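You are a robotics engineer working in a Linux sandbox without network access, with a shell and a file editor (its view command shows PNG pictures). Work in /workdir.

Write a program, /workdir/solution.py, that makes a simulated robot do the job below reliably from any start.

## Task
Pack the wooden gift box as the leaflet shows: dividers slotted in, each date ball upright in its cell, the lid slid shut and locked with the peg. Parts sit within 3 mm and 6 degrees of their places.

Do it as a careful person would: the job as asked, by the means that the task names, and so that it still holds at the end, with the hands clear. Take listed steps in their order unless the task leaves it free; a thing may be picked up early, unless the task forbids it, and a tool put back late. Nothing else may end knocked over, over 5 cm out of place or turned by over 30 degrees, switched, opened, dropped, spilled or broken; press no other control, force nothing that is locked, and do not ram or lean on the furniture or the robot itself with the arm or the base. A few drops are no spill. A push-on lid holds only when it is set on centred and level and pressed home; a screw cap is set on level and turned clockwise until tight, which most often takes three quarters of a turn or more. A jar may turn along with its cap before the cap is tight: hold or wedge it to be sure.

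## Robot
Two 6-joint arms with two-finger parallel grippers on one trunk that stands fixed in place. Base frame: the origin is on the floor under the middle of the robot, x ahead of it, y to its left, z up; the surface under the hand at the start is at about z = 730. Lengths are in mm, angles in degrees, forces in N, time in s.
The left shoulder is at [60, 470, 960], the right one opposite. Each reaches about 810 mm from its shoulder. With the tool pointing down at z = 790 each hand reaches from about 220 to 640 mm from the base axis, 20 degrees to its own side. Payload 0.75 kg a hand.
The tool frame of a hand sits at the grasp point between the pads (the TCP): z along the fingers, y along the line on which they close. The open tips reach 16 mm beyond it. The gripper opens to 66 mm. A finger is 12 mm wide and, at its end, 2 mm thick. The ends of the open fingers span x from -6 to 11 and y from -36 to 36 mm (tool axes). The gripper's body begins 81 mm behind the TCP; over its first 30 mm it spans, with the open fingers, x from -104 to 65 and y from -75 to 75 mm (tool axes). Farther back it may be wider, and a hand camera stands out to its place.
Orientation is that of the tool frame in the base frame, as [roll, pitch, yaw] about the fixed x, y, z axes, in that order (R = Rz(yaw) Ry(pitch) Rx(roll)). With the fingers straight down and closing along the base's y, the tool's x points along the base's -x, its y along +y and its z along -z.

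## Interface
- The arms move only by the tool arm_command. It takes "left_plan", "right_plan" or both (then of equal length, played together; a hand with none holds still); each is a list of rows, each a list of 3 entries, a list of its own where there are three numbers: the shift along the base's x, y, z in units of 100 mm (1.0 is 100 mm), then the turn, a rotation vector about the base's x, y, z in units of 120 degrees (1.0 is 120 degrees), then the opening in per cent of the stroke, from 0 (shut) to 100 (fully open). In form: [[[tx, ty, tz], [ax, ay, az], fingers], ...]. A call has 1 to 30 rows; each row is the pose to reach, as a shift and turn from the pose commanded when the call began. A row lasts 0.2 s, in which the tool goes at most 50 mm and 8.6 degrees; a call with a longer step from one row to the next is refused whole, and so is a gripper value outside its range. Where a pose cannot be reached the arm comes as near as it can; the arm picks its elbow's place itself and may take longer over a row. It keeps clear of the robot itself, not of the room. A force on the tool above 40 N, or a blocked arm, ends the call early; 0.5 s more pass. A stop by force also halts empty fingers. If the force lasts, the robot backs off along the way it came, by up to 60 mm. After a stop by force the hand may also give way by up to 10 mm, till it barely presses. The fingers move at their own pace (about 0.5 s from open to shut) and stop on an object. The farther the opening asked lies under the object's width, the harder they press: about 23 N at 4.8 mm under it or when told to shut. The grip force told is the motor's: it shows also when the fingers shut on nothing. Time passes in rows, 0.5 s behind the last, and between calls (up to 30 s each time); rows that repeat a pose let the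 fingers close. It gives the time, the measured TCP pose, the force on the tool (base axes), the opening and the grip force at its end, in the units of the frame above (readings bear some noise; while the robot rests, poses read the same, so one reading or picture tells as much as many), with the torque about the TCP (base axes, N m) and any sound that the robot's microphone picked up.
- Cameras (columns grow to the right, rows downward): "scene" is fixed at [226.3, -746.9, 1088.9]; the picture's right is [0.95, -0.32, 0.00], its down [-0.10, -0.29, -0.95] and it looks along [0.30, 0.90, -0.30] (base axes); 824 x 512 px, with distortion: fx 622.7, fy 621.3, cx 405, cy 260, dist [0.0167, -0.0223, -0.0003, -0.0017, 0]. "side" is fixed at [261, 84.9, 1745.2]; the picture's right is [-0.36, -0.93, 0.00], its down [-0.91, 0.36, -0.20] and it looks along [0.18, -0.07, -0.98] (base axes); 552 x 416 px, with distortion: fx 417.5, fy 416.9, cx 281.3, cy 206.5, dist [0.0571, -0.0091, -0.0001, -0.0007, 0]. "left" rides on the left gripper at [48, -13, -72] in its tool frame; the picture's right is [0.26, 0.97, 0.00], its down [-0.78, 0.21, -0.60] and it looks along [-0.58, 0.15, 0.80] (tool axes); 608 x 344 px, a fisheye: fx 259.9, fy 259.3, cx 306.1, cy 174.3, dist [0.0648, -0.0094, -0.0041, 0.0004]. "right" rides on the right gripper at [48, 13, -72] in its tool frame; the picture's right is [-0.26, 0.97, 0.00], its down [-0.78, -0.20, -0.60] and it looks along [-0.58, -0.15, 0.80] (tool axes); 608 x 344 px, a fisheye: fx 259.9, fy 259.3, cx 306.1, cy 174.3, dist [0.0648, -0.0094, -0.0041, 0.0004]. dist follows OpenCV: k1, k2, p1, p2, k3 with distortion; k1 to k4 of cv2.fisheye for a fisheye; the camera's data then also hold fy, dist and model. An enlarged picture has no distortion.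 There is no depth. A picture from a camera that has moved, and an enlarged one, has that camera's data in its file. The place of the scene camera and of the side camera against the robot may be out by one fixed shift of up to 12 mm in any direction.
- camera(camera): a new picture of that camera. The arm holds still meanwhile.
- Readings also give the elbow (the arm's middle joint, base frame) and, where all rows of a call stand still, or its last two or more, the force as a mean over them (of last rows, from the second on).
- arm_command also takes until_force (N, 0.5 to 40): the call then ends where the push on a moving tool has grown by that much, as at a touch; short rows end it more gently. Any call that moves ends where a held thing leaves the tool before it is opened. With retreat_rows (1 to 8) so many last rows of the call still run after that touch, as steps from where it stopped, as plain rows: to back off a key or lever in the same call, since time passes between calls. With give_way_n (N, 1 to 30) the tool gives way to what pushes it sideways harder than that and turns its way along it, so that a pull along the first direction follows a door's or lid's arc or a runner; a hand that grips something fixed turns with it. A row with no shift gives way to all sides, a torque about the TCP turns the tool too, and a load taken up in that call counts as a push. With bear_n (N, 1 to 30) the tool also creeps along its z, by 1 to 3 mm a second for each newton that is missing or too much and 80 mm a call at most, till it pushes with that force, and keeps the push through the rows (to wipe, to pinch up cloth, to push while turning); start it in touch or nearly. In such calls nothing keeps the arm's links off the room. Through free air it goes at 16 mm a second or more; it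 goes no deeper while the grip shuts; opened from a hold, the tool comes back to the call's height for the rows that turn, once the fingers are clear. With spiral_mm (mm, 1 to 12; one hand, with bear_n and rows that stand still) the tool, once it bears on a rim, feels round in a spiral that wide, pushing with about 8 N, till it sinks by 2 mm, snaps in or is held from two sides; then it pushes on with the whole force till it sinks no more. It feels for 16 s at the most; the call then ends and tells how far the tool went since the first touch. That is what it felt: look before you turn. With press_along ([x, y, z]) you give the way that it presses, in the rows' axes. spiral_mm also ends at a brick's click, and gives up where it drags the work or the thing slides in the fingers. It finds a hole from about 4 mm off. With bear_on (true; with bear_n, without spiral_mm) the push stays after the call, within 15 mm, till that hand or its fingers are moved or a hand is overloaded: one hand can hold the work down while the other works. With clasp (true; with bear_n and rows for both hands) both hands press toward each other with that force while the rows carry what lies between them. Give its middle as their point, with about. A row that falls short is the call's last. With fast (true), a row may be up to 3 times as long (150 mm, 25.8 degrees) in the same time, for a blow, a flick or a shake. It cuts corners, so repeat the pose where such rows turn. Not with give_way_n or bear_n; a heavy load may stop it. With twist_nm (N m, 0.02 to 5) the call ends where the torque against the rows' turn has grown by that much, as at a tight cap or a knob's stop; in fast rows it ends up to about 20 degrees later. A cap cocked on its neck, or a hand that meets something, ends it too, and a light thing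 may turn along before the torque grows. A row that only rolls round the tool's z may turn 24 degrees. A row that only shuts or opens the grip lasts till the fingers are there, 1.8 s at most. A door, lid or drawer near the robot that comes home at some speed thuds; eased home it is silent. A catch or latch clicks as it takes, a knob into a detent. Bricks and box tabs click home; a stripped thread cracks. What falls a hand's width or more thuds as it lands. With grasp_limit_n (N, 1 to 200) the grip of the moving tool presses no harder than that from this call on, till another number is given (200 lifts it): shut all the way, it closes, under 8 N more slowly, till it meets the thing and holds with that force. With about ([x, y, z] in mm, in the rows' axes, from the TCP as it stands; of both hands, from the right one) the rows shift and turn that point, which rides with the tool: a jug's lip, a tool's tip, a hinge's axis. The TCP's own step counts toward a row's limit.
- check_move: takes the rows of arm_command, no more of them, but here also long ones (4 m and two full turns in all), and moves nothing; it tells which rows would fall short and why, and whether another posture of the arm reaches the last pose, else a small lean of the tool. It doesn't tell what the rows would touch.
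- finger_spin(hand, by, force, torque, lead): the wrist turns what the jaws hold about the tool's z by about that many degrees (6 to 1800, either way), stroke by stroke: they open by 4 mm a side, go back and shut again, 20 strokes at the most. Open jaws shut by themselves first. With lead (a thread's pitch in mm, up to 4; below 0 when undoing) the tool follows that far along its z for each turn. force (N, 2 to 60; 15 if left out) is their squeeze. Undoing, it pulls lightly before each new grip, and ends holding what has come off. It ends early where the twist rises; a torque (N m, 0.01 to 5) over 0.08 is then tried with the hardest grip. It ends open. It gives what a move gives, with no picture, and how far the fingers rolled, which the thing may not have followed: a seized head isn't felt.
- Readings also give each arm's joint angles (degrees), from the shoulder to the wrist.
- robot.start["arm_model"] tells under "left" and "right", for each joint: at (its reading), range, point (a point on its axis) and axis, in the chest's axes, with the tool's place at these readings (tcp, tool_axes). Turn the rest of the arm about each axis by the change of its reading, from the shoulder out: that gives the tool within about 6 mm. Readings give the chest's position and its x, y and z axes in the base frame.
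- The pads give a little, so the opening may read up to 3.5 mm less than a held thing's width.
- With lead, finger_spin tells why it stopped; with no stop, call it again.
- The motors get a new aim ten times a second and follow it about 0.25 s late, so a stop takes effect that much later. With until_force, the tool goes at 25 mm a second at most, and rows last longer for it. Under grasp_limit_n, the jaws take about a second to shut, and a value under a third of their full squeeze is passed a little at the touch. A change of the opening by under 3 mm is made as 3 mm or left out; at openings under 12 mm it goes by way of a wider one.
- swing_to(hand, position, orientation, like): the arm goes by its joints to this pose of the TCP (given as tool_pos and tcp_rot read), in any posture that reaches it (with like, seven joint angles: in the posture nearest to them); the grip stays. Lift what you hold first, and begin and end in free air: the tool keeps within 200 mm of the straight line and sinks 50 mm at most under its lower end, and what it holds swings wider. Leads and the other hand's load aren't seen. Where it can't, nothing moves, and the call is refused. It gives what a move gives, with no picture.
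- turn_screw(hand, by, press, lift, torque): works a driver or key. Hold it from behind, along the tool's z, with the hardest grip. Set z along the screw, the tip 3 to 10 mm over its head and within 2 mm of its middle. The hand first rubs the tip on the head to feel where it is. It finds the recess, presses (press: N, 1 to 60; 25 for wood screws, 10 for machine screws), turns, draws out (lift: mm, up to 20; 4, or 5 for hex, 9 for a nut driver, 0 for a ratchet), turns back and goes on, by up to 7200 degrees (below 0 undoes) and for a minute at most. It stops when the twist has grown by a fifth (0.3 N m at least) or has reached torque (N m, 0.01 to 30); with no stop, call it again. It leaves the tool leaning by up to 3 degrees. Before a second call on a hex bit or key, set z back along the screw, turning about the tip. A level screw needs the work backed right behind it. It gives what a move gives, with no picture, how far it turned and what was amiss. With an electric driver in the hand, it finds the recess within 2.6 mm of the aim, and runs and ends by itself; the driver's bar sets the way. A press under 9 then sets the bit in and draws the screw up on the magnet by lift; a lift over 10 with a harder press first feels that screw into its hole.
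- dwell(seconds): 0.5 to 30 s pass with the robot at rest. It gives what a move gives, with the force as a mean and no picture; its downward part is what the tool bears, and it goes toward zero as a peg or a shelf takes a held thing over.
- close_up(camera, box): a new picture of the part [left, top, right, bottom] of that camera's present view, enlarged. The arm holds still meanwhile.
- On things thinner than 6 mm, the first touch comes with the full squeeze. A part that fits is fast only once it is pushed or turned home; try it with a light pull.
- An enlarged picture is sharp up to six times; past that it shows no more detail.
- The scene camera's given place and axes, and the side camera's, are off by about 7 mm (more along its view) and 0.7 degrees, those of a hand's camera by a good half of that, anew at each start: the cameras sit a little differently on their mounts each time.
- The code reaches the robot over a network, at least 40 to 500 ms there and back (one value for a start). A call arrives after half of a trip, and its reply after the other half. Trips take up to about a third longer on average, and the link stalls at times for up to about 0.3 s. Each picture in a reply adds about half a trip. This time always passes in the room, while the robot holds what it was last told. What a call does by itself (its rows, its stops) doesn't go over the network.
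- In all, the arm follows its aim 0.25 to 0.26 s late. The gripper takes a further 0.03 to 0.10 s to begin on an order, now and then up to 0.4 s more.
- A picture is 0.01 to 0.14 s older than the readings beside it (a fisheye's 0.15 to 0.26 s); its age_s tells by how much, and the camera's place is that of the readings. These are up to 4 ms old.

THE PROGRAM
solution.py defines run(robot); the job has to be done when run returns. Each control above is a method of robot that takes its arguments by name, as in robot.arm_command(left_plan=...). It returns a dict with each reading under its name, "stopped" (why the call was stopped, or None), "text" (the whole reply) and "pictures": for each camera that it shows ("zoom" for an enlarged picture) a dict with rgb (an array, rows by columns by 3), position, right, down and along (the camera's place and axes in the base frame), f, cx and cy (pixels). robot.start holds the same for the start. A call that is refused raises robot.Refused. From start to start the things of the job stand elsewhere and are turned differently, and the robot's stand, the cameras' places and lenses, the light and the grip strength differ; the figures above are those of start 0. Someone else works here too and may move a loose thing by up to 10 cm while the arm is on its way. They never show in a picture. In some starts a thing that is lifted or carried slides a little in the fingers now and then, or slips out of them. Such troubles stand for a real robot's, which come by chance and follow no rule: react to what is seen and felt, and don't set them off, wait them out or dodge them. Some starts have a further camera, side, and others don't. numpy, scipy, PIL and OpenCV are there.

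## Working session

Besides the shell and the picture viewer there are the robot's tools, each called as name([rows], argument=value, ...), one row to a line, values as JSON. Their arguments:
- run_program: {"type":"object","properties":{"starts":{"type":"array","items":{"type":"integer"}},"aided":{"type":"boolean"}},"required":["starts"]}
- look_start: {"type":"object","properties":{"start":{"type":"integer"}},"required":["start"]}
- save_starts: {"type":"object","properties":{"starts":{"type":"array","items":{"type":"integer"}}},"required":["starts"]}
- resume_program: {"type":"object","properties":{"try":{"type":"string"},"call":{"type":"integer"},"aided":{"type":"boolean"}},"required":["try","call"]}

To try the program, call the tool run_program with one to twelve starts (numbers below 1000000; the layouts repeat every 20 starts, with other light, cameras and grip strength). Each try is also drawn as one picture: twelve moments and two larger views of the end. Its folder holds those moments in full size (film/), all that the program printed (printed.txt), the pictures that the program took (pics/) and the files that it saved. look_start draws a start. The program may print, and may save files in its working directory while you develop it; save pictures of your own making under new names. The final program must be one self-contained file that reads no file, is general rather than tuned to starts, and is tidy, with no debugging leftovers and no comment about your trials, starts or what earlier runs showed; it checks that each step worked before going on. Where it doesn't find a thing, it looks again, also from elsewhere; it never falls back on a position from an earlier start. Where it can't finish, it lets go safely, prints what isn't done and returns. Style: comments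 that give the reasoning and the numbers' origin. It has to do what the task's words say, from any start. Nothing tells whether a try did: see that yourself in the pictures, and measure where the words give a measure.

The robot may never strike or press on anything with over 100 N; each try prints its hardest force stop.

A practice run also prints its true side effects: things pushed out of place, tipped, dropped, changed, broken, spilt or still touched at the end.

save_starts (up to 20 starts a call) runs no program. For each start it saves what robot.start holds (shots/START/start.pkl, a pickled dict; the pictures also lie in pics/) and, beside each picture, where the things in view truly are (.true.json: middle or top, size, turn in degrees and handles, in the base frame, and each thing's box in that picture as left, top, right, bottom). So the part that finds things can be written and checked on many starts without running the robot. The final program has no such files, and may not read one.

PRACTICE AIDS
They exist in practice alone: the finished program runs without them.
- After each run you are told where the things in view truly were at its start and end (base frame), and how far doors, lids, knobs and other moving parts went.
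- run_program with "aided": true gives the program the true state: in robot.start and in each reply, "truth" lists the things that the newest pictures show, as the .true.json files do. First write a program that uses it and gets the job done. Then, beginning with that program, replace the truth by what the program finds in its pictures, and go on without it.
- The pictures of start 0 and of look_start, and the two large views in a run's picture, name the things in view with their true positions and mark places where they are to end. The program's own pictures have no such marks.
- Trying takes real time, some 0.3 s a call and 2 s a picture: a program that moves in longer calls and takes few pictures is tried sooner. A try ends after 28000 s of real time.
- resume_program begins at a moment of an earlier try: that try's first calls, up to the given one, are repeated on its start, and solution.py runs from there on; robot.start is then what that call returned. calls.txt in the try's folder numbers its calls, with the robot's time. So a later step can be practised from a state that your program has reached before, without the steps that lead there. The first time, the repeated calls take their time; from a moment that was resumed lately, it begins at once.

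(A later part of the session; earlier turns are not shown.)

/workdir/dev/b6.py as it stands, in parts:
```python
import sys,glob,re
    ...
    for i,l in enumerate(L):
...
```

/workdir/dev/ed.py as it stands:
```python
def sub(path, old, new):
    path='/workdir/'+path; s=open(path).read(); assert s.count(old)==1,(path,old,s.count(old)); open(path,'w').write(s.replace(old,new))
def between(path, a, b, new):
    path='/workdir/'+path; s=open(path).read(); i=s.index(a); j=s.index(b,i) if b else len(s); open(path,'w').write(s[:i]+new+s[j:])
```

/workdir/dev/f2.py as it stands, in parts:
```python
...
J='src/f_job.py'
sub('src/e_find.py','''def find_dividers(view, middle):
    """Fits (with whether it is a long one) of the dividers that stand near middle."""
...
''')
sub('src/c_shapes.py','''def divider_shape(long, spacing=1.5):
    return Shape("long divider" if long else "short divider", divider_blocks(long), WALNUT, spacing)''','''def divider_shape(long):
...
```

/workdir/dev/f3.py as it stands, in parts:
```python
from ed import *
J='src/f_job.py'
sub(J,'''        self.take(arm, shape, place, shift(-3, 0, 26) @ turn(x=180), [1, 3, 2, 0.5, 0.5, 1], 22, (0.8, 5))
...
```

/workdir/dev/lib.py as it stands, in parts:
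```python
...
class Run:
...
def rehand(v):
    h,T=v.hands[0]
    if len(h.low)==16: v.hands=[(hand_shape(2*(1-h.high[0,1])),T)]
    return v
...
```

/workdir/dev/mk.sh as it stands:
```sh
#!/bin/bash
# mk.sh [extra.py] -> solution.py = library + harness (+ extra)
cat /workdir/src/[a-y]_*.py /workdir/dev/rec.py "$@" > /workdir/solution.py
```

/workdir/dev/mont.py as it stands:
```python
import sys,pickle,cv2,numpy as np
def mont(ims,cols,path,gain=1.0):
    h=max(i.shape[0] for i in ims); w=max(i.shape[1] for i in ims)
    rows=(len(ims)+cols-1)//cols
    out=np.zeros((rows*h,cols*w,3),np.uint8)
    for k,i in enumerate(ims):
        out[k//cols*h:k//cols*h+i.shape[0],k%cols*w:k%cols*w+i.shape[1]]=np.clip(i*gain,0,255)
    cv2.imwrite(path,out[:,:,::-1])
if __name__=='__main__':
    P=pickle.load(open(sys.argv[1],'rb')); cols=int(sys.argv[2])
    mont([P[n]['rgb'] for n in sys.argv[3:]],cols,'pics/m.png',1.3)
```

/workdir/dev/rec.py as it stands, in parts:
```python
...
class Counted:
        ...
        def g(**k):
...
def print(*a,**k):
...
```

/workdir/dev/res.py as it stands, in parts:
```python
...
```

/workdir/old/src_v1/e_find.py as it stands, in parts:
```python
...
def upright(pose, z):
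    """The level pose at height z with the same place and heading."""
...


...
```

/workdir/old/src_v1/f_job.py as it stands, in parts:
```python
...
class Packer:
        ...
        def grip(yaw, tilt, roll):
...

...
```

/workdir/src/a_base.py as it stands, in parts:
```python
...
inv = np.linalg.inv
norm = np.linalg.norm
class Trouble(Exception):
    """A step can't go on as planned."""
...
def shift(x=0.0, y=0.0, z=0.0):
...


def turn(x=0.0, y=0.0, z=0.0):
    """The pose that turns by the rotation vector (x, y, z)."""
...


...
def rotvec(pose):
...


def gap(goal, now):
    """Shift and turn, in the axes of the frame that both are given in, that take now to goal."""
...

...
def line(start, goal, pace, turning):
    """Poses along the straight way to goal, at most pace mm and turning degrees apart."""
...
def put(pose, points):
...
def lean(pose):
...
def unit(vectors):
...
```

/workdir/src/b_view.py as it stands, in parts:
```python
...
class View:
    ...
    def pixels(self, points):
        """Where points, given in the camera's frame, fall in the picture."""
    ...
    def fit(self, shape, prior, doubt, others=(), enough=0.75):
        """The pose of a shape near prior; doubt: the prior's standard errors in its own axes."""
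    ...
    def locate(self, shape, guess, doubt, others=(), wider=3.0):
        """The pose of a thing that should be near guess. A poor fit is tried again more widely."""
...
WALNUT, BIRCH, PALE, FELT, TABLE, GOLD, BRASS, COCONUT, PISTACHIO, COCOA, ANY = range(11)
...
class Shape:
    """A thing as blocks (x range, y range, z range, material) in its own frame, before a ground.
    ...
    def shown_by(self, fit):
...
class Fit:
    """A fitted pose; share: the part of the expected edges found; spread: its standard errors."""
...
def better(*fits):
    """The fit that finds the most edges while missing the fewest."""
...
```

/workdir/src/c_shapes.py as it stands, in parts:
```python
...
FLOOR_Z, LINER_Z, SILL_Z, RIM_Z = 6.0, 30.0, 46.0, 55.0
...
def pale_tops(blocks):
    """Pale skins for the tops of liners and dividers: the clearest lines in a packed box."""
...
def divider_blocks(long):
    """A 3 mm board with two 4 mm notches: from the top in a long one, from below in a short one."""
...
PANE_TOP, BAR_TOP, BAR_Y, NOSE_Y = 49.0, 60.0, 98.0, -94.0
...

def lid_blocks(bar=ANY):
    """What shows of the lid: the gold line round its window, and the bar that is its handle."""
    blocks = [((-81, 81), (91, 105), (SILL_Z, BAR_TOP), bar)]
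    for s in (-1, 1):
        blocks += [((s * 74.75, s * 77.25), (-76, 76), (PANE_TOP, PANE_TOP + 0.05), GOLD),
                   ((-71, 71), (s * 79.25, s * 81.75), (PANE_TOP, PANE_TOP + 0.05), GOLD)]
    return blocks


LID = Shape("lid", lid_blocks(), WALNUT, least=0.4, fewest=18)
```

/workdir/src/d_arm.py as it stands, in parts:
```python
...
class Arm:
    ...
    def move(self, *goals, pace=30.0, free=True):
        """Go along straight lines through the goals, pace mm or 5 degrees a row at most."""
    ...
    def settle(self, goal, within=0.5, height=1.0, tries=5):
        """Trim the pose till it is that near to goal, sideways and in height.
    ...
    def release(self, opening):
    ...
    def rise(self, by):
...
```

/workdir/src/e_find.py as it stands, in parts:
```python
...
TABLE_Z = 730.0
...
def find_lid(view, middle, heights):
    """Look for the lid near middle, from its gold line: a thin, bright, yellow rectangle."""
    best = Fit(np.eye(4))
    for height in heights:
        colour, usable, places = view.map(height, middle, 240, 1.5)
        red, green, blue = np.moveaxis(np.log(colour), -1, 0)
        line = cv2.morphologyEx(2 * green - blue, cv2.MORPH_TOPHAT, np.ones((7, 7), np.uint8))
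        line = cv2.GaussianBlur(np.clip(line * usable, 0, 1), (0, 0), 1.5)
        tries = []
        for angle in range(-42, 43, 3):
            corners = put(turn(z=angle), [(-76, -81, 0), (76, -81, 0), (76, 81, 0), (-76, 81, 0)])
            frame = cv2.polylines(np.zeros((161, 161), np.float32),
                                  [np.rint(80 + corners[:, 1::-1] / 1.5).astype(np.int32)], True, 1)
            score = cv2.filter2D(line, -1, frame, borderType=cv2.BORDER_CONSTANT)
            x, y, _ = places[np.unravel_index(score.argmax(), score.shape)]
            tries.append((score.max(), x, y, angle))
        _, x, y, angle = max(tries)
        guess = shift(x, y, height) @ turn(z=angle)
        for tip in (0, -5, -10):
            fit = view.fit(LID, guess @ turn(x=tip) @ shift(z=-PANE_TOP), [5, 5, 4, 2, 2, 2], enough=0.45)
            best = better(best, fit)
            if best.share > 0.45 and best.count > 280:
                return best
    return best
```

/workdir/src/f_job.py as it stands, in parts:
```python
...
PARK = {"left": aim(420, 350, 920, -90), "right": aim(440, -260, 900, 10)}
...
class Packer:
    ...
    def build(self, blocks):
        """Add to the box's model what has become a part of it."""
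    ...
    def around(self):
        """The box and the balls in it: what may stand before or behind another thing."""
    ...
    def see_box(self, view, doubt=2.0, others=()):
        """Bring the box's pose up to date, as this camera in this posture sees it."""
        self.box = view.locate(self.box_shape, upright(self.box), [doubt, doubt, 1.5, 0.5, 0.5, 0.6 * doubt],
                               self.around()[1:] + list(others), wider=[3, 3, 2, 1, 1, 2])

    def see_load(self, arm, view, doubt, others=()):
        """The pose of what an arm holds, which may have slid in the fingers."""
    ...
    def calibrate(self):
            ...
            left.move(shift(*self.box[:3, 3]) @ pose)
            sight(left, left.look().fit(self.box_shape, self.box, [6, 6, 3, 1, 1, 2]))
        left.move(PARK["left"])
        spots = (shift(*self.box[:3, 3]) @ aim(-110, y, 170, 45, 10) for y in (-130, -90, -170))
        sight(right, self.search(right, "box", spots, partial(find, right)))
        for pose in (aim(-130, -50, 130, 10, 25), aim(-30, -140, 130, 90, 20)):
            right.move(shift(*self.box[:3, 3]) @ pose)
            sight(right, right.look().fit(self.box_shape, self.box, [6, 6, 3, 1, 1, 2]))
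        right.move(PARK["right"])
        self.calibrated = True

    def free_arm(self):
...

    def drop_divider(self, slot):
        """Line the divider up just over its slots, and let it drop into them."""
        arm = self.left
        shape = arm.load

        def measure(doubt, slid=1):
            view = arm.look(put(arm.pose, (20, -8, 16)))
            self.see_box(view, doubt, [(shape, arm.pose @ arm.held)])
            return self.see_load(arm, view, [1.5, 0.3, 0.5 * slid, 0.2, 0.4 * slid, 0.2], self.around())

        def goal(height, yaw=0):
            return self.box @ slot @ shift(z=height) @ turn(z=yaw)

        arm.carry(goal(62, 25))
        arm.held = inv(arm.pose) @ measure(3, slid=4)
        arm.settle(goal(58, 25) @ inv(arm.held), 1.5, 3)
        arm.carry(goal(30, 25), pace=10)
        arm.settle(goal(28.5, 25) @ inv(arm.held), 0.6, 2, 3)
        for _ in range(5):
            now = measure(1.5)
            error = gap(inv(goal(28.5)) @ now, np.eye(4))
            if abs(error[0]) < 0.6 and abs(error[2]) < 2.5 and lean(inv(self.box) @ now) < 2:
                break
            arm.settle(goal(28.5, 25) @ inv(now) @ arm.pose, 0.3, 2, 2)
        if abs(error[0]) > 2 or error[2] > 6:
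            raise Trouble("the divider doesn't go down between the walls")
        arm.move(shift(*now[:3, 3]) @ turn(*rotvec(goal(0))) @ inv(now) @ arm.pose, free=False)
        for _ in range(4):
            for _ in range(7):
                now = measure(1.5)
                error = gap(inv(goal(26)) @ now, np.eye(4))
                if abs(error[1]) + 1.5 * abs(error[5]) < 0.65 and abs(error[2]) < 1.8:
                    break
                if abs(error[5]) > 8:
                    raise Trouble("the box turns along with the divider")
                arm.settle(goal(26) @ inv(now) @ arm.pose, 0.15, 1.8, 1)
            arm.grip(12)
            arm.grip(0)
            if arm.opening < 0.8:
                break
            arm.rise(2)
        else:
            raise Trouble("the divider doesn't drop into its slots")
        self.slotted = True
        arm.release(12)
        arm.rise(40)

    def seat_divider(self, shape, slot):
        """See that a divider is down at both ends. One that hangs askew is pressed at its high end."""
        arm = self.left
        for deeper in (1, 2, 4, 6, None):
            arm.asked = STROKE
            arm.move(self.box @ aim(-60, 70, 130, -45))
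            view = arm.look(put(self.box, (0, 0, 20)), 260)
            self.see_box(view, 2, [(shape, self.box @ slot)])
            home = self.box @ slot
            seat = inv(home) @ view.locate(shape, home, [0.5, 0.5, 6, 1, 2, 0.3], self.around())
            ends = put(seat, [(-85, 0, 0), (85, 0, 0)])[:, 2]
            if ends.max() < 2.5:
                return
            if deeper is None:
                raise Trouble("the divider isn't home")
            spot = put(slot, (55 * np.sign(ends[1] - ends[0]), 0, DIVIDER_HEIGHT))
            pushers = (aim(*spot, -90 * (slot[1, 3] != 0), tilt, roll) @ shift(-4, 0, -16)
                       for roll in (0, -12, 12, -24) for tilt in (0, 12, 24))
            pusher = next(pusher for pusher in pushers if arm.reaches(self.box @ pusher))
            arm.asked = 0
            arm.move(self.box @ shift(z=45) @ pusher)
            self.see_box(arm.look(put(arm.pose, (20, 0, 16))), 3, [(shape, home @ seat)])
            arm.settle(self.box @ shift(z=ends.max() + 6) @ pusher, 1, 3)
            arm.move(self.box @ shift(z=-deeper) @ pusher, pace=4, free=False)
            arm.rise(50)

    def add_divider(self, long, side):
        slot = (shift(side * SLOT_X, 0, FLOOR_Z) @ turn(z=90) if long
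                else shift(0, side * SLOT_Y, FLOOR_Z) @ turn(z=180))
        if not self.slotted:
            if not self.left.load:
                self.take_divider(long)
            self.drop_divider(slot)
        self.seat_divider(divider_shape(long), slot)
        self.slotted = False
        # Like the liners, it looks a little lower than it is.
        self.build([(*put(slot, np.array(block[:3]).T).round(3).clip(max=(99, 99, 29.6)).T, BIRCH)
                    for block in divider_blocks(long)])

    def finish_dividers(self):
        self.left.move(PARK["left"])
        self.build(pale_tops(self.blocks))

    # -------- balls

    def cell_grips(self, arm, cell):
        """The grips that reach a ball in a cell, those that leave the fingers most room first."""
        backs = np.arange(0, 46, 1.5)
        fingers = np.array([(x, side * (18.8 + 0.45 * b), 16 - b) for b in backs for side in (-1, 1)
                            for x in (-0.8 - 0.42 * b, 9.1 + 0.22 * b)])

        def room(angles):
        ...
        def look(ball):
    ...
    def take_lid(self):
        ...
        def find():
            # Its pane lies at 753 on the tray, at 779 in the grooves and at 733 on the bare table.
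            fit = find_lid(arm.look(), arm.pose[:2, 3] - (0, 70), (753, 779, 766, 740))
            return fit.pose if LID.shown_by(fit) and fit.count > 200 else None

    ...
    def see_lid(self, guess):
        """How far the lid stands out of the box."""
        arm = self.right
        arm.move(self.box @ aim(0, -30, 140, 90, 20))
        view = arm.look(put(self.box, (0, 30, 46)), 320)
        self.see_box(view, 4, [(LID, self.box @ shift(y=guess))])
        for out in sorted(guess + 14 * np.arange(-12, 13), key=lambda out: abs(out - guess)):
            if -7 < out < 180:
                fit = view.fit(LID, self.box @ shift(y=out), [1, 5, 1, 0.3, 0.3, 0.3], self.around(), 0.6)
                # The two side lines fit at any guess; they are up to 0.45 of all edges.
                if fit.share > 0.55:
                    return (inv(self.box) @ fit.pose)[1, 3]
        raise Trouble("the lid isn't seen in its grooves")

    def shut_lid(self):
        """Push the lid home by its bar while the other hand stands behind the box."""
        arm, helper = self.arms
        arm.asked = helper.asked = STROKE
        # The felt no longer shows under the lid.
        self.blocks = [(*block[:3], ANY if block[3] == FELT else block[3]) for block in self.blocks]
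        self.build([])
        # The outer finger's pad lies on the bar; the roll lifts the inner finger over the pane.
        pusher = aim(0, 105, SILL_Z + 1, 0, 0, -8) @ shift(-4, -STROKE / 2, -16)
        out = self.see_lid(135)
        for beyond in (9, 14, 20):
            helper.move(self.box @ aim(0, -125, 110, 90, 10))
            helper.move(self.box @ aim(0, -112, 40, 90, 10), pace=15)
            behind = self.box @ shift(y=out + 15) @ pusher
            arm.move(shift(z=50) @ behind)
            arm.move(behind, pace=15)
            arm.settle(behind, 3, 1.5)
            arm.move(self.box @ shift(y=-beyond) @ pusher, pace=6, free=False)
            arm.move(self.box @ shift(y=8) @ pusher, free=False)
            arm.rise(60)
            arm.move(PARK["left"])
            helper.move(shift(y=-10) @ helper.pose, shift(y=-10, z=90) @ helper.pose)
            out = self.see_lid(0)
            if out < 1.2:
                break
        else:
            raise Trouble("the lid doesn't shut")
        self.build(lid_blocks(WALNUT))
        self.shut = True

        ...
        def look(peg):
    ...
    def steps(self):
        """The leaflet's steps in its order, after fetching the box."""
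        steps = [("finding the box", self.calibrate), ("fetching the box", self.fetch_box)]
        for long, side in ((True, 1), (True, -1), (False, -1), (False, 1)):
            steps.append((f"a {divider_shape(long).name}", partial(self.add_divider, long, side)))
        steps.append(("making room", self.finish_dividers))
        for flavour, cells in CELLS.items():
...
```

View /workdir/pics/m.png

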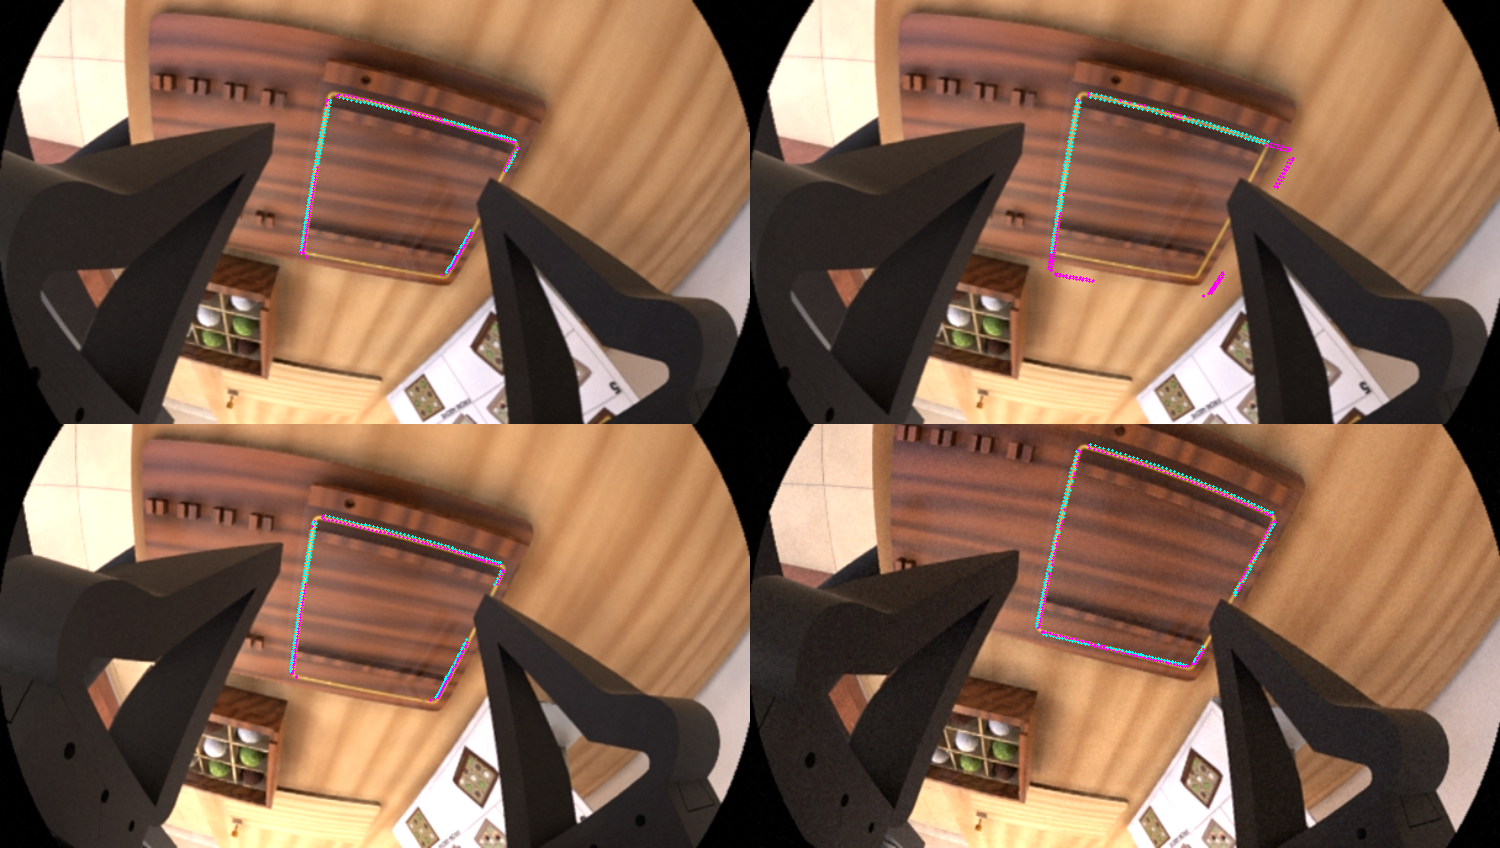

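```bash
cd /workdir/dev && cat > c5.py <<'E'
from lib import *
def lid(w):
    blocks = [((-81, 81), (91, 105), (SILL_Z, BAR_TOP), ANY)]
    for s in (-1, 1):
        blocks += [((s * 76-w/2, s * 76+w/2), (-76, 76), (PANE_TOP, PANE_TOP + 0.05), GOLD),
                   ((-71, 71), (s * 80.5-w/2, s * 80.5+w/2), (PANE_TOP, PANE_TOP + 0.05), GOLD)]
    return Shape('lid',blocks,WALNUT,least=.4,fewest=18)
W=(2.5,3.2,4,5); L=[lid(w) for w in W]; D={}
for d in sorted(glob.glob('/workdir/runs/028_*')):
    if '25' in d[-2:]: continue
    R=Run(d.split('/')[-1]); seen={}
    for k,f in enumerate(R.fits):
        if f['shape'][1].get('name')=='lid' and f['share']>.42:
            by=f['by']; seen[by]=seen.get(by,0)+1
            if seen[by]>(2 if by.startswith(('see_lid','take<')) else 1): continue
            v=rehand(R[k]); fs=[v.fit(s,v.prior,v.doubt,v.others) for s in L]
            D.setdefault(by+str(seen[by]),[]).append([[g.share,g.count,norm(gap(g.pose,fs[0].pose)[:3]),lean(g.pose)] for g in fs])
for k,a in D.items():
    a=np.array(a); print(k[:22].ljust(22),'share',a[...,0].mean(0),'min',a[...,0].min(0),'n',a[...,1].mean(0).round(),'d',a[...,2].mean(0)[1:],'lean',a[...,3].mean(0).round(1))
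E
python3 c5.py
```

```text
find_lid<find1         share [0.56 0.76 0.88 0.9 ] min [0.49 0.65 0.82 0.81] n [361. 562. 653. 667.] d [1.97 3.16 4.04] lean [2.4 1.6 0.5 0.6]
take<take_lid1         share [0.86 0.77 0.46 0.46] min [0.73 0.3  0.35 0.34] n [166. 161.  95.  94.] d [5.79 3.32 3.  ] lean [0.5 0.6 0.5 0.4]
take<take_lid2         share [0.91 0.54 0.54 0.54] min [0.44 0.47 0.49 0.48] n [65. 41. 40. 40.] d [0.6  0.77 1.19] lean [0.6 0.6 0.6 0.6]
take_lid<enter_lid1    share [0.73 0.73 0.71 0.71] min [0.59 0.57 0.59 0.58] n [112. 147. 141. 140.] d [3.12 2.98 2.61] lean [1.8 1.  1.1 1.3]
measure<enter_lid1     share [0.77 0.84 0.84 0.67] min [0.66 0.78 0.81 0.59] n [419. 461. 464. 428.] d [1.12 1.82 2.67] lean [1.9 2.1 2.1 2.1]
measure<steer1         share [0.71 0.83 0.85 0.68] min [0.56 0.76 0.78 0.63] n [343. 406. 492. 391.] d [1.05 2.02 1.88] lean [1.3 1.2 1.  1.1]
see_lid<shut_lid1      share [0.67 0.71 0.84 0.88] min [0.51 0.57 0.82 0.81] n [282. 299. 426. 442.] d [1.47 3.95 4.09] lean [0.4 0.5 1.5 1.3]
see_lid<shut_lid2      share [0.68 0.7  0.79 0.72] min [0.51 0.59 0.62 0.67] n [326. 320. 371. 348.] d [1.   1.3  1.82] lean [0.3 0.3 0.3 0.5]
look<lock1             share [0.72 0.74 0.57 0.6 ] min [0.64 0.62 0.44 0.46] n [231. 246. 188. 195.] d [1.13 1.8  2.27] lean [0.1 0.1 0.1 0.1]
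look<measure1          share [0.71 0.73 0.52 0.6 ] min [0.65 0.54 0.47 0.56] n [225. 238. 169. 195.] d [0.87 1.97 2.32] lean [0.1 0.1 0.1 0.1]
```

```bash
cd /workdir/dev && cat > c5.py <<'E'
from lib import *
class Lid(Shape):
    def __init__(self,px): super().__init__("lid", lid_blocks(), WALNUT, least=0.4, fewest=18); self.px=px
    def edges(self, view, pose, others=()):
        blocks=lid_blocks()[:1]
        for s,t in itertools.product((-1,1),(-1,0,1)):
            for middle,half in (((76*s,50*t),(0,25)),((47*t,80.5*s),(23.5,0))):
                across=np.r_[np.equal(half,0),0]; c=np.r_[middle,PANE_TOP]
                p,a,b=view.pixels(put(pose,[c,c+across,c+across[[1,0,2]]])); 
                n=unit(b-p); scale=abs(n[0]*(a-p)[1]-n[1]*(a-p)[0])
                h=np.r_[half,0]+across*np.clip(self.px/2/scale,1.25,4)+(0,0,.03)
                blocks.append((*zip(c-h,c+h),GOLD))
        return Shape('lid',blocks,WALNUT).edges(view,pose,others)
L=[LID]+[Lid(w) for w in (2.6,3.2,3.8)]; D={}; E={}
for d in sorted(glob.glob('/workdir/runs/028_*')):
    if '25' in d[-2:]: continue
    R=Run(d.split('/')[-1]); seen={}
    last=max(k for k,f in enumerate(R.fits) if f['by']=='measure<steer')
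    for k,f in enumerate(R.fits):
        if f['shape'][1].get('name')=='box': box=f['fit']
        if f['shape'][1].get('name')=='lid' and f['share']>.42:
            by=f['by']; seen[by]=seen.get(by,0)+1
            if k==last: by='laststeer'; seen[by]=1
            if seen[by]>(2 if by.startswith(('see_lid','take<')) else 1): continue
            v=rehand(R[k]); fs=[v.fit(s,v.prior,v.doubt,v.others) for s in L]
            D.setdefault(by+str(seen[by]),[]).append([[g.share,g.count,norm(gap(g.pose,fs[0].pose)[:3]),lean(g.pose)] for g in fs])
            if by.startswith(('see_lid','laststeer')) and '24' not in d[-2:]: E.setdefault(by+str(seen[by]),[]).append([np.r_[put(inv(box)@g.pose,(0,NOSE_Y,SILL_Z))-(0,NOSE_Y,SILL_Z),rotvec(inv(box)@g.pose)] for g in fs])
for k,a in D.items():
    a=np.array(a); print(k[:22].ljust(22),'share',a[...,0].mean(0),'min',a[...,0].min(0),'n',a[...,1].mean(0).round(),'d',a[...,2].mean(0)[1:],'lean',a[...,3].mean(0).round(1))
for k,a in E.items(): print(k); print(np.c_[np.mean(a,0),np.std(a,0)])
E
python3 c5.py
```

```text
find_lid<find1         share [0.56 0.7  0.85 0.93] min [0.49 0.52 0.77 0.9 ] n [361. 533. 646. 714.] d [2.42 3.25 3.5 ] lean [2.4 0.8 0.6 0.4]
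take<take_lid1         share [0.86 0.86 0.86 0.86] min [0.73 0.74 0.74 0.74] n [166. 170. 170. 170.] d [0.22 0.22 0.21] lean [0.5 0.6 0.6 0.6]
take<take_lid2         share [0.91 0.92 0.92 0.92] min [0.44 0.58 0.58 0.58] n [65. 69. 69. 69.] d [0.32 0.32 0.32] lean [0.6 0.6 0.6 0.6]
take_lid<enter_lid1    share [0.73 0.8  0.82 0.83] min [0.59 0.57 0.64 0.65] n [112. 159. 164. 167.] d [2.09 2.59 2.37] lean [1.8 1.7 1.5 1.7]
measure<enter_lid1     share [0.77 0.76 0.85 0.88] min [0.66 0.55 0.67 0.76] n [419. 498. 564. 575.] d [0.89 0.68 1.71] lean [1.9 2.  2.  2. ]
measure<steer1         share [0.71 0.71 0.71 0.81] min [0.56 0.52 0.58 0.66] n [343. 422. 424. 482.] d [0.81 0.71 0.76] lean [1.3 1.3 1.3 1.4]
laststeer1             share [0.69 0.74 0.73 0.74] min [0.55 0.61 0.63 0.64] n [310. 384. 382. 385.] d [1.06 1.19 1.2 ] lean [0.9 1.1 1.  0.9]
see_lid<shut_lid1      share [0.67 0.7  0.74 0.74] min [0.51 0.57 0.59 0.69] n [282. 352. 373. 376.] d [3.38 3.33 3.39] lean [0.4 0.7 0.5 0.7]
see_lid<shut_lid2      share [0.68 0.68 0.68 0.74] min [0.51 0.58 0.6  0.64] n [326. 345. 348. 378.] d [0.9  1.44 1.11] lean [0.3 0.4 0.3 0.4]
look<lock1             share [0.72 0.73 0.74 0.75] min [0.64 0.68 0.65 0.68] n [231. 240. 244. 250.] d [0.6  0.45 0.73] lean [0.1 0.1 0.1 0.1]
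look<measure1          share [0.71 0.72 0.72 0.72] min [0.65 0.68 0.67 0.67] n [225. 234. 236. 238.] d [0.45 0.35 0.4 ] lean [0.1 0.1 0.1 0.1]
laststeer1
[[ -0.17 135.55   0.86  -0.64  -0.04  -0.11   0.68   1.16   0.8    0.3    0.22   0.26]
 [  0.2  135.26   1.15  -0.74   0.05   0.01   0.51   1.16   0.47   0.4    0.18   0.17]
 [ -0.18 135.41   0.99  -0.64  -0.03  -0.1    0.57   1.13   0.76   0.44   0.2    0.18]
 [ -0.06 135.59   0.81  -0.54  -0.    -0.06   0.82   0.99   0.47   0.41   0.23   0.21]]
see_lid<shut_lid1
[[  0.2  137.51  -0.46  -0.14  -0.11  -0.01   0.79   0.48   0.64   0.19   0.16   0.2 ]
 [  0.21 134.96  -0.58  -0.59   0.04   0.05   0.52   1.14   0.64   0.32   0.09   0.11]
 [ -0.05 134.54  -0.6   -0.42  -0.04  -0.09   0.39   1.13   0.34   0.11   0.1    0.1 ]
 [  0.24 134.55  -0.11  -0.52   0.04   0.02   0.32   0.85   0.64   0.26   0.1    0.1 ]]
see_lid<shut_lid2
[[-0.15 -0.62 -0.04 -0.05  0.02  0.11  0.36  0.41  0.51  0.12  0.14  0.13]
 [-0.33 -0.43  0.05 -0.12  0.02  0.14  0.26  0.65  0.23  0.14  0.13  0.09]
 [-0.29  0.22  0.07 -0.07  0.02  0.13  0.34  0.67  0.39  0.18  0.15  0.09]
 [-0.29 -0.35  0.13  0.02 -0.11  0.12  0.24  0.58  0.56  0.15  0.17  0.12]]
```

```bash
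cd /workdir/dev && python3 - <<'E'
from ed import *
between('src/c_shapes.py','def lid_blocks(bar=ANY):',None,'''BAR = (-81, 81), (91, 105), (SILL_Z, BAR_TOP)


def gold_line(width):
    """The line round the lid's window in twelve blocks; width(middle, across) gives each its width."""
    blocks = []
    for side, part in itertools.product((-1, 1), (-1, 0, 1)):
        for middle, across, length in (((76 * side, 50 * part, PANE_TOP), np.array([1, 0, 0]), 50),
                                       ((47 * part, 80.5 * side, PANE_TOP), np.array([0, 1, 0]), 47)):
            size = width(middle, across) * across + length * across[[1, 0, 2]] + (0, 0, 0.05)
            blocks.append((*zip(middle - size / 2, middle + size / 2), GOLD))
    return blocks


class Lid(Shape):
    """The lid is clear and shows by its gold line. Its handle, a walnut bar, only hides things."""

    def __init__(self):
        super().__init__("lid", [(*BAR, ANY)], WALNUT, least=0.45, fewest=18)

    def edges(self, view, pose, others=()):
        def width(middle, across):
            """The line is 2.5 mm wide, but blur makes it look at least 3.8 pixels wide."""
            here, aside, ahead = view.pixels(put(pose, [middle, middle + across, middle + across[[1, 0, 2]]]))
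            pixels_per_mm = abs(np.linalg.det([unit(ahead - here), aside - here]))
            return np.clip(3.8 / (pixels_per_mm + 1e-6), 2.5, 8)

        return Shape(self.name, [(*BAR, ANY)] + gold_line(width), WALNUT).edges(view, pose, others)


LID = Lid()
''')
sub('src/e_find.py','''[5, 5, 4, 2, 2, 2], enough=0.45)
            best = better(best, fit)
            if best.share > 0.45 and best.count > 280:''','''[5, 5, 4, 2, 2, 2])
            best = better(best, fit)
            if best.share > 0.8 and best.count > 400:''')
f='src/f_job.py'
sub(f,'self.build(lid_blocks(WALNUT))','self.build([(*BAR, WALNUT)] + gold_line(lambda *_: 3.5))')
sub(f,'''            return fit.pose if LID.shown_by(fit) and fit.count > 200 else None''','''            return fit.pose if fit.share > 0.7 and fit.count > 300 else None''')
between(f,'        for out in sorted(guess + 14','    def shut_lid','''        best = Fit(self.box)
        for out in sorted(guess + 14 * np.arange(-12, 13), key=lambda out: abs(out - guess)):
            if -7 < out < 180 and best.share < 0.62:
                prior = self.box @ shift(y=out)
                best = better(best, view.fit(LID, prior, [1, 5, 1, 0.3, 0.3, 0.3], self.around(), 0.62))
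        # The two side lines fit at any guess; they are up to 0.45 of all edges.
        if best.share < 0.5:
            raise Trouble("the lid isn't seen in its grooves")
        return (inv(self.box) @ best.pose)[1, 3]

''')
sub(f,'''        self.box = view.locate(self.box_shape, upright(self.box), [doubt, doubt, 1.5, 0.5, 0.5, 0.6 * doubt],
                               self.around()[1:] + list(others), wider=[3, 3, 2, 1, 1, 2])''','''        doubts = [doubt, doubt, 1.5, 0.5, 0.5, 0.6 * doubt]
        self.box = view.locate(self.box_shape, upright(self.box, TABLE_Z), doubts,
                               self.around()[1:] + list(others), wider=[3, 3, 1, 1, 1, 3])''')
between(f,'    def drop_divider(self, slot):','    def seat_divider','''    def drop_divider(self, slot):
        """Line the divider up 3 mm over its slots, and let it drop into them.

        It is only 1 mm shorter than the box is wide, and wedges at a tilt of 3 degrees. So it goes
        down between the walls askew, and only the wrist, which moves smoothly, turns it straight.
        """
        arm, askew = self.left, turn(z=-25)
        shape = arm.load

        def measure(doubt, slid=1):
            """The divider's pose in the hand, in the same picture as the box's."""
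            view = arm.look(put(arm.pose, (20, -8, 16)))
            self.see_box(view, doubt, [(shape, arm.pose @ arm.held)])
            doubts = [1.5, 0.3, 0.5 * slid, 0.2, 0.4 * slid, 0.2]
            return inv(arm.pose) @ self.see_load(arm, view, doubts, self.around())

        def goal(height=27):
            return self.box @ slot @ shift(z=height)

        def line_up():
            for _ in range(7):
                held = measure(1.5)
                error = np.abs(gap(inv(goal()) @ arm.pose @ held, np.eye(4)))
                # A degree of heading shifts the ends by 1.5 mm; the slots have 0.5 mm of play a side.
                if error[1] + 1.5 * error[5] < 0.65 and error[2] < 2.2 and error[4] < 1.5:
                    return
                if error[5] > 8 or error[4] > 4:
                    break
                # Lengthwise the walls have it now; to pull against them would only drag the box.
                along = shift((inv(goal()) @ arm.pose @ held)[0, 3].clip(-1, 1))
                arm.settle(goal() @ along @ inv(held), 0.15, 2, 1)
            if error[1] + 1.5 * error[5] > 1.5 or error[2] > 4 or error[4] > 2.5:
                raise Trouble("the divider doesn't line up with its slots")

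        arm.move(goal(62) @ inv(arm.held) @ askew)
        arm.held = measure(3, slid=4)
        arm.settle(goal(58) @ inv(arm.held) @ askew, 1.5, 3)
        arm.move(goal(29) @ inv(arm.held) @ askew, pace=10)
        arm.settle(goal() @ inv(arm.held) @ askew, 0.6, 1.5, 3)
        for _ in range(6):
            held = measure(1.5)
            error = np.abs(gap(inv(goal()) @ arm.pose @ inv(askew) @ held, np.eye(4)))
            if error[0] < 0.6 and error[1] < 1.5 and error[2] < 1.8 and norm(error[3:5]) < 2:
                break
            arm.settle(goal() @ inv(held) @ askew, 0.3, 1.6, 2)
        if error[0] > 2 or error[2] > 4:
            raise Trouble("the divider doesn't go down between the walls")
        arm.move(arm.pose @ inv(askew), free=False)
        try:
            for _ in range(4):
                line_up()
                arm.grip(12)
                arm.grip(0)
                # Fingers that shut on nothing tell that it has dropped.
                if arm.opening < 0.8:
                    break
                arm.held = measure(1.5, slid=4)
            else:
                raise Trouble("the divider doesn't drop into its slots")
        except Trouble:
            arm.move(arm.pose @ askew, free=False)
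            raise
        self.slotted = True
        arm.release(12)
        arm.rise(40)

''')
between(f,"        # Like the liners, it looks a little lower than it is.","    # -------- balls",'''        # Like the liners, it looks a little lower than it is.
        blocks = [(*put(slot, np.array(block[:3]).T).round(3).clip(max=(99, 99, 29.6)).T, BIRCH)
                  for block in divider_blocks(long)]
        self.build(blocks + pale_tops(blocks))

''')
sub(f,'''        right.move(PARK["right"])
        self.calibrated = True''','''        right.move(PARK["right"])
        self.build(pale_tops(self.blocks))
        self.calibrated = True''')
sub(f,'steps.append(("making room", self.finish_dividers))','steps.append(("making room", partial(self.left.move, PARK["left"])))')
E
grep -n "share [<>]" ../src/f_job.py
```

```text
125:            if fit.share < 0.7:
132:            return fit if fit.share > 0.7 and fit.count > 200 else None
160:            if fit.share < 0.65:
162:            return fit.pose if fit.share > 0.55 and fit.count > 150 else None
485:            return fit.pose if fit.share > 0.7 and fit.count > 300 else None
558:            if -7 < out < 180 and best.share < 0.62:
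562:        if best.share < 0.5:
```

```bash
cd /workdir/dev && python3 - <<'E'
from ed import *
f='src/f_job.py'
sub(f,"[0, 3].clip(-1, 1))","[0, 3])")
E
sed -i "s/h,T=v.hands\[0\]/h,T=v.hands[0]/" lib.py; ./mk.sh
```

```text
(no output)
```

run_program(starts=[25,24], aided=true)

```text
start 25: the program ran to its end; ended at 824 s after 555 calls; force stops 0; side effects: none; picture: runs/029_start25/film.png
truly, at the start (base frame, mm): wooden gift box middle [537.0, 49.0, 757.0], turned -80.0 degrees; long divider middle [411.0, 308.0, 752.0], turned -88.0 degrees; short divider middle [347.0, 306.0, 752.0], turned -88.0 degrees; long divider middle [443.0, 309.0, 752.0], turned -88.0 degrees; short divider middle [379.0, 307.0, 752.0], turned -88.0 degrees; coconut date ball middle [445.0, -146.0, 756.0], turned -93.0 degrees; coconut date ball middle [442.0, -216.0, 756.0], turned -93.0 degrees; coconut date ball middle [439.0, -286.0, 756.0], turned -93.0 degrees; pistachio date ball middle [520.0, -150.0, 756.0], turned -93.0 degrees; pistachio date ball middle [517.0, -219.0, 756.0], turned -93.0 degrees; pistachio date ball middle [514.0, -289.0, 756.0], turned -93.0 degrees; cocoa date ball middle [595.0, -153.0, 756.0], turned -93.0 degrees; cocoa date ball middle [592.0, -223.0, 756.0], turned -93.0 degrees; cocoa date ball middle [589.0, -293.0, 756.0], turned -93.0 degrees; sliding window lid middle [562.0, 313.0, 757.0], turned -88.0 degrees; brass peg middle [373.0, -298.0, 760.0], turned -93.0 degrees
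truly, at the end (base frame, mm): wooden gift box middle [375.0, 30.0, 757.0], turned -88.0 degrees; long divider middle [401.0, 29.0, 748.0], turned -88.0 degrees; short divider middle [376.0, -2.0, 748.0], turned 2.0 degrees; long divider middle [348.0, 27.0, 748.0], turned -88.0 degrees; short divider middle [374.0, 57.0, 748.0], turned 2.0 degrees; coconut date ball middle [324.0, -34.0, 752.0], turned -92.0 degrees; coconut date ball middle [374.0, 28.0, 752.0], turned -125.0 degrees; coconut date ball middle [427.0, 89.0, 752.0], turned -86.0 degrees; pistachio date ball middle [428.0, 31.0, 752.0], turned -125.0 degrees; pistachio date ball middle [376.0, -30.0, 752.0], turned -30.0 degrees; pistachio date ball middle [320.0, 85.0, 752.0], turned -92.0 degrees; cocoa date ball middle [374.0, 88.0, 752.0], turned -91.0 degrees; cocoa date ball middle [322.0, 27.0, 752.0], turned -116.0 degrees; cocoa date ball middle [430.0, -29.0, 752.0], turned -149.0 degrees; sliding window lid middle [374.0, 33.0, 783.0], turned -88.0 degrees; brass peg middle [319.0, 124.0, 784.0], turned -98.0 degrees

start 24: the program ran to its end; ended at 866 s after 491 calls; force stops 0; side effects: none; picture: runs/029_start24/film.png
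truly, at the start (base frame, mm): wooden gift box middle [535.0, 20.0, 757.0], turned -100.0 degrees; long divider middle [403.0, 321.0, 752.0], turned -95.0 degrees; short divider middle [340.0, 327.0, 752.0], turned -95.0 degrees; long divider middle [435.0, 318.0, 752.0], turned -95.0 degrees; short divider middle [372.0, 324.0, 752.0], turned -95.0 degrees; coconut date ball middle [431.0, -159.0, 756.0], turned -89.0 degrees; coconut date ball middle [432.0, -229.0, 756.0], turned -89.0 degrees; coconut date ball middle [434.0, -298.0, 756.0], turned -89.0 degrees; pistachio date ball middle [506.0, -157.0, 756.0], turned -89.0 degrees; pistachio date ball middle [507.0, -227.0, 756.0], turned -89.0 degrees; pistachio date ball middle [509.0, -297.0, 756.0], turned -89.0 degrees; cocoa date ball middle [581.0, -156.0, 756.0], turned -89.0 degrees; cocoa date ball middle [582.0, -226.0, 756.0], turned -89.0 degrees; cocoa date ball middle [584.0, -296.0, 756.0], turned -89.0 degrees; sliding window lid middle [554.0, 307.0, 757.0], turned -95.0 degrees; brass peg middle [369.0, -315.0, 760.0], turned -89.0 degrees
truly, at the end (base frame, mm): wooden gift box middle [381.0, 27.0, 757.0], turned -89.0 degrees; long divider middle [408.0, 25.0, 748.0], turned -89.0 degrees; short divider middle [380.0, 54.0, 748.0], turned 1.0 degrees; long divider middle [355.0, 24.0, 748.0], turned -89.0 degrees; short divider middle [381.0, -5.0, 748.0], turned 1.0 degrees; coconut date ball middle [329.0, -36.0, 752.0], turned -89.0 degrees; coconut date ball middle [381.0, 25.0, 752.0], turned -121.0 degrees; coconut date ball middle [433.0, 86.0, 752.0], turned -82.0 degrees; pistachio date ball middle [434.0, 25.0, 752.0], turned -133.0 degrees; pistachio date ball middle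 [383.0, -34.0, 752.0], turned -26.0 degrees; pistachio date ball middle [325.0, 81.0, 752.0], turned -89.0 degrees; cocoa date ball middle [379.0, 83.0, 752.0], turned -89.0 degrees; cocoa date ball middle [328.0, 24.0, 752.0], turned -113.0 degrees; cocoa date ball middle [435.0, -34.0, 752.0], turned -145.0 degrees; sliding window lid middle [381.0, 29.0, 783.0], turned -89.0 degrees; brass peg middle [326.0, 121.0, 784.0], turned -91.0 degrees
```

```bash
cd /workdir/dev && cat > marg.py <<'E'
import sys,glob,pickle,numpy as np
D={}
for d in sorted(sum((glob.glob('/workdir/runs/%s_*'%a) for a in sys.argv[1:]),[])):
    F=pickle.load(open(d+'/out.pkl','rb'))['fits']; last={}
    for f in F:
        n=f['shape'][1].get('name','fingers'); k=(f['by'].split('<')[0]+'<'+f['by'].split('<')[-1][:8],n.split()[-1] if 'divider' in n else n.split()[0],f['md5'])
        if k[0].startswith(('find_round','fit_div','see_balls<')) and k[1]!='box': k=k+(len(last),)
        if k not in last or f['share']*f['count']>last[k][0]*last[k][1]: last[k]=(f['share'],f['count'],d.split('start')[1],F.index(f) if 0 else f['call'])
    for k,v in last.items(): D.setdefault(k[:2],[]).append(v)
for k,v in D.items():
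    if k[0].startswith(('find_round','fit_div')): continue
    s=np.array([x[:2] for x in v]); w=min(v); print('%-26s%-10s n%4d share med %.2f p5 %.2f min %.2f (%s@%d) count med %d min %d'%(*k,len(v),np.median(s[:,0]),np.percentile(s[:,0],5),w[0],w[2],w[3],np.median(s[:,1]),s[:,1].min()))
E
python3 marg.py 029; python3 res.py 029; python3 b6.py 029; grep -c "grip left 12" ../runs/029*/log.txt
```

```text
calibrate_eye<calibrat    fingers    n   4 share med 0.78 p5 0.75 min 0.75 (24@4) count med 90 min 87
find_box<find             box        n   4 share med 0.87 p5 0.79 min 0.78 (25@6) count med 570 min 439
calibrate<module>         box        n  10 share med 0.87 p5 0.81 min 0.79 (24@10) count med 582 min 385
drag_box<fetch_bo         box        n   4 share med 0.69 p5 0.65 min 0.64 (25@22) count med 821 min 516
take<take_div             divider    n  16 share med 0.98 p5 0.93 min 0.92 (24@133) count med 181 min 108
take_divider<add_divi     divider    n   8 share med 0.94 p5 0.93 min 0.93 (25@113) count med 54 min 50
measure<drop_div          box        n  18 share med 0.72 p5 0.66 min 0.65 (25@116) count med 600 min 186
measure<drop_div          divider    n  18 share med 0.95 p5 0.90 min 0.88 (25@116) count med 51 min 43
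measure<line_up           box        n  24 share med 0.79 p5 0.74 min 0.73 (25@54) count med 488 min 261
measure<line_up           divider    n  24 share med 0.97 p5 0.87 min 0.86 (25@132) count med 50 min 48
seat_divider<add_divi     box        n   8 share med 0.80 p5 0.72 min 0.71 (25@60) count med 1314 min 766
seat_divider<add_divi     divider    n   8 share med 0.96 p5 0.81 min 0.76 (24@158) count med 105 min 53
take<take_bal             coconut    n  12 share med 0.75 p5 0.55 min 0.49 (24@168) count med 59 min 40
take_ball<add_ball        coconut    n   6 share med 0.74 p5 0.59 min 0.57 (25@251) count med 39 min 24
add_ball<module>          box        n  18 share med 0.83 p5 0.75 min 0.74 (24@322) count med 906 min 611
add_ball<module>          coconut    n   6 share med 0.77 p5 0.67 min 0.67 (24@221) count med 40 min 27
look<set_ball             box        n  74 share med 0.80 p5 0.70 min 0.68 (24@280) count med 628 min 440
set_ball_down<add_ball    coconut    n  29 share med 0.74 p5 0.50 min 0.46 (24@207) count med 24 min 12
take<take_bal             pistachio  n  12 share med 0.82 p5 0.76 min 0.75 (24@287) count med 64 min 60
take_ball<add_ball        pistachio  n   6 share med 0.75 p5 0.69 min 0.69 (24@271) count med 39 min 37
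add_ball<module>          pistachio  n   6 share med 0.73 p5 0.71 min 0.70 (24@250) count med 29 min 23
set_ball_down<add_ball    pistachio  n  23 share med 0.56 p5 0.50 min 0.39 (24@280) count med 22 min 14
take<take_bal             cocoa      n  12 share med 0.79 p5 0.73 min 0.72 (24@341) count med 63 min 57
take_ball<add_ball        cocoa      n   6 share med 0.79 p5 0.71 min 0.70 (25@398) count med 43 min 37
add_ball<module>          cocoa      n   6 share med 0.64 p5 0.61 min 0.61 (24@347) count med 35 min 23
set_ball_down<add_ball    cocoa      n  19 share med 0.54 p5 0.40 min 0.32 (24@354) count med 28 min 11
see_balls<check_ba        box        n   9 share med 0.91 p5 0.89 min 0.89 (25@436) count med 2086 min 1484
see_balls<check_ba        pistachio  n   9 share med 0.55 p5 0.46 min 0.43 (25@455) count med 46 min 36
see_balls<check_ba        cocoa      n   9 share med 0.56 p5 0.48 min 0.45 (25@432) count med 46 min 38
see_balls<check_ba        coconut    n   9 share med 0.65 p5 0.51 min 0.51 (25@457) count med 43 min 37
find_lid<find             lid        n   2 share med 0.94 p5 0.94 min 0.93 (25@460) count med 711 min 675
take<take_lid             lid        n   4 share med 0.90 p5 0.83 min 0.82 (25@462) count med 114 min 64
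take_lid<enter_li         lid        n   2 share med 0.81 p5 0.72 min 0.71 (25@469) count med 131 min 96
measure<enter_li          box        n   2 share med 0.84 p5 0.82 min 0.82 (24@412) count med 1410 min 1387
measure<enter_li          lid        n   2 share med 0.87 p5 0.82 min 0.81 (24@412) count med 560 min 510
measure<steer             box        n  19 share med 0.86 p5 0.80 min 0.78 (24@420) count med 1422 min 1324
measure<steer             lid        n  19 share med 0.88 p5 0.70 min 0.67 (24@420) count med 554 min 349
see_lid<shut_lid          box        n   4 share med 0.89 p5 0.83 min 0.82 (24@424) count med 1515 min 1452
see_lid<shut_lid          lid        n   4 share med 0.73 p5 0.56 min 0.53 (24@435) count med 356 min 288
take<take_peg             peg        n   4 share med 0.82 p5 0.77 min 0.77 (25@522) count med 88 min 76
take_peg<lock             peg        n   2 share med 0.97 p5 0.97 min 0.97 (24@448) count med 71 min 69
look<lock                 lid        n   4 share med 0.73 p5 0.69 min 0.68 (25@551) count med 246 min 230
lock<module>              peg's      n   2 share med 0.70 p5 0.61 min 0.60 (25@532) count med 49 min 42
look<measure              lid        n  21 share med 0.70 p5 0.67 min 0.67 (24@470) count med 235 min 223
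measure<lock              peg        n  21 share med 0.75 p5 0.71 min 0.66 (25@536) count med 54 min 43
lock<module>              peg        n   2 share med 0.74 p5 0.69 min 0.69 (25@551) count med 41 min 35
centre_ball<check_ba      box        n   1 share med 0.87 p5 0.87 min 0.87 (25@440) count med 730 min 730
set_ball_down<centre_b    pistachio  n   3 share med 0.49 p5 0.49 min 0.49 (25@444) count med 33 min 28
start24 own (0, -1) 1.5 | truth -1+1 1.8 > -1+1 2.5 | centred 0 | stops [] | sounds 0
start25 own (0, 1) 1.6 | truth -1-1 1.7 > +0-1 1.9 | centred 1 | stops [] | sounds 0
../runs/029_start24/log.txt:8
../runs/029_start25/log.txt:8Traceback (most recent call last):
  File "/workdir/dev/b6.py", line 6, in <module>
    m=[x for x in L[i+1:i+3] if ' box ' in x][-1]; v=re.search(r'\[(.*?)\]',m).group(1).split()
      ~~~~~~~~~~~~~~~~~~~~~~~~~~~~~~~~~~~~~~~^^^^
IndexError: list index out of range
```

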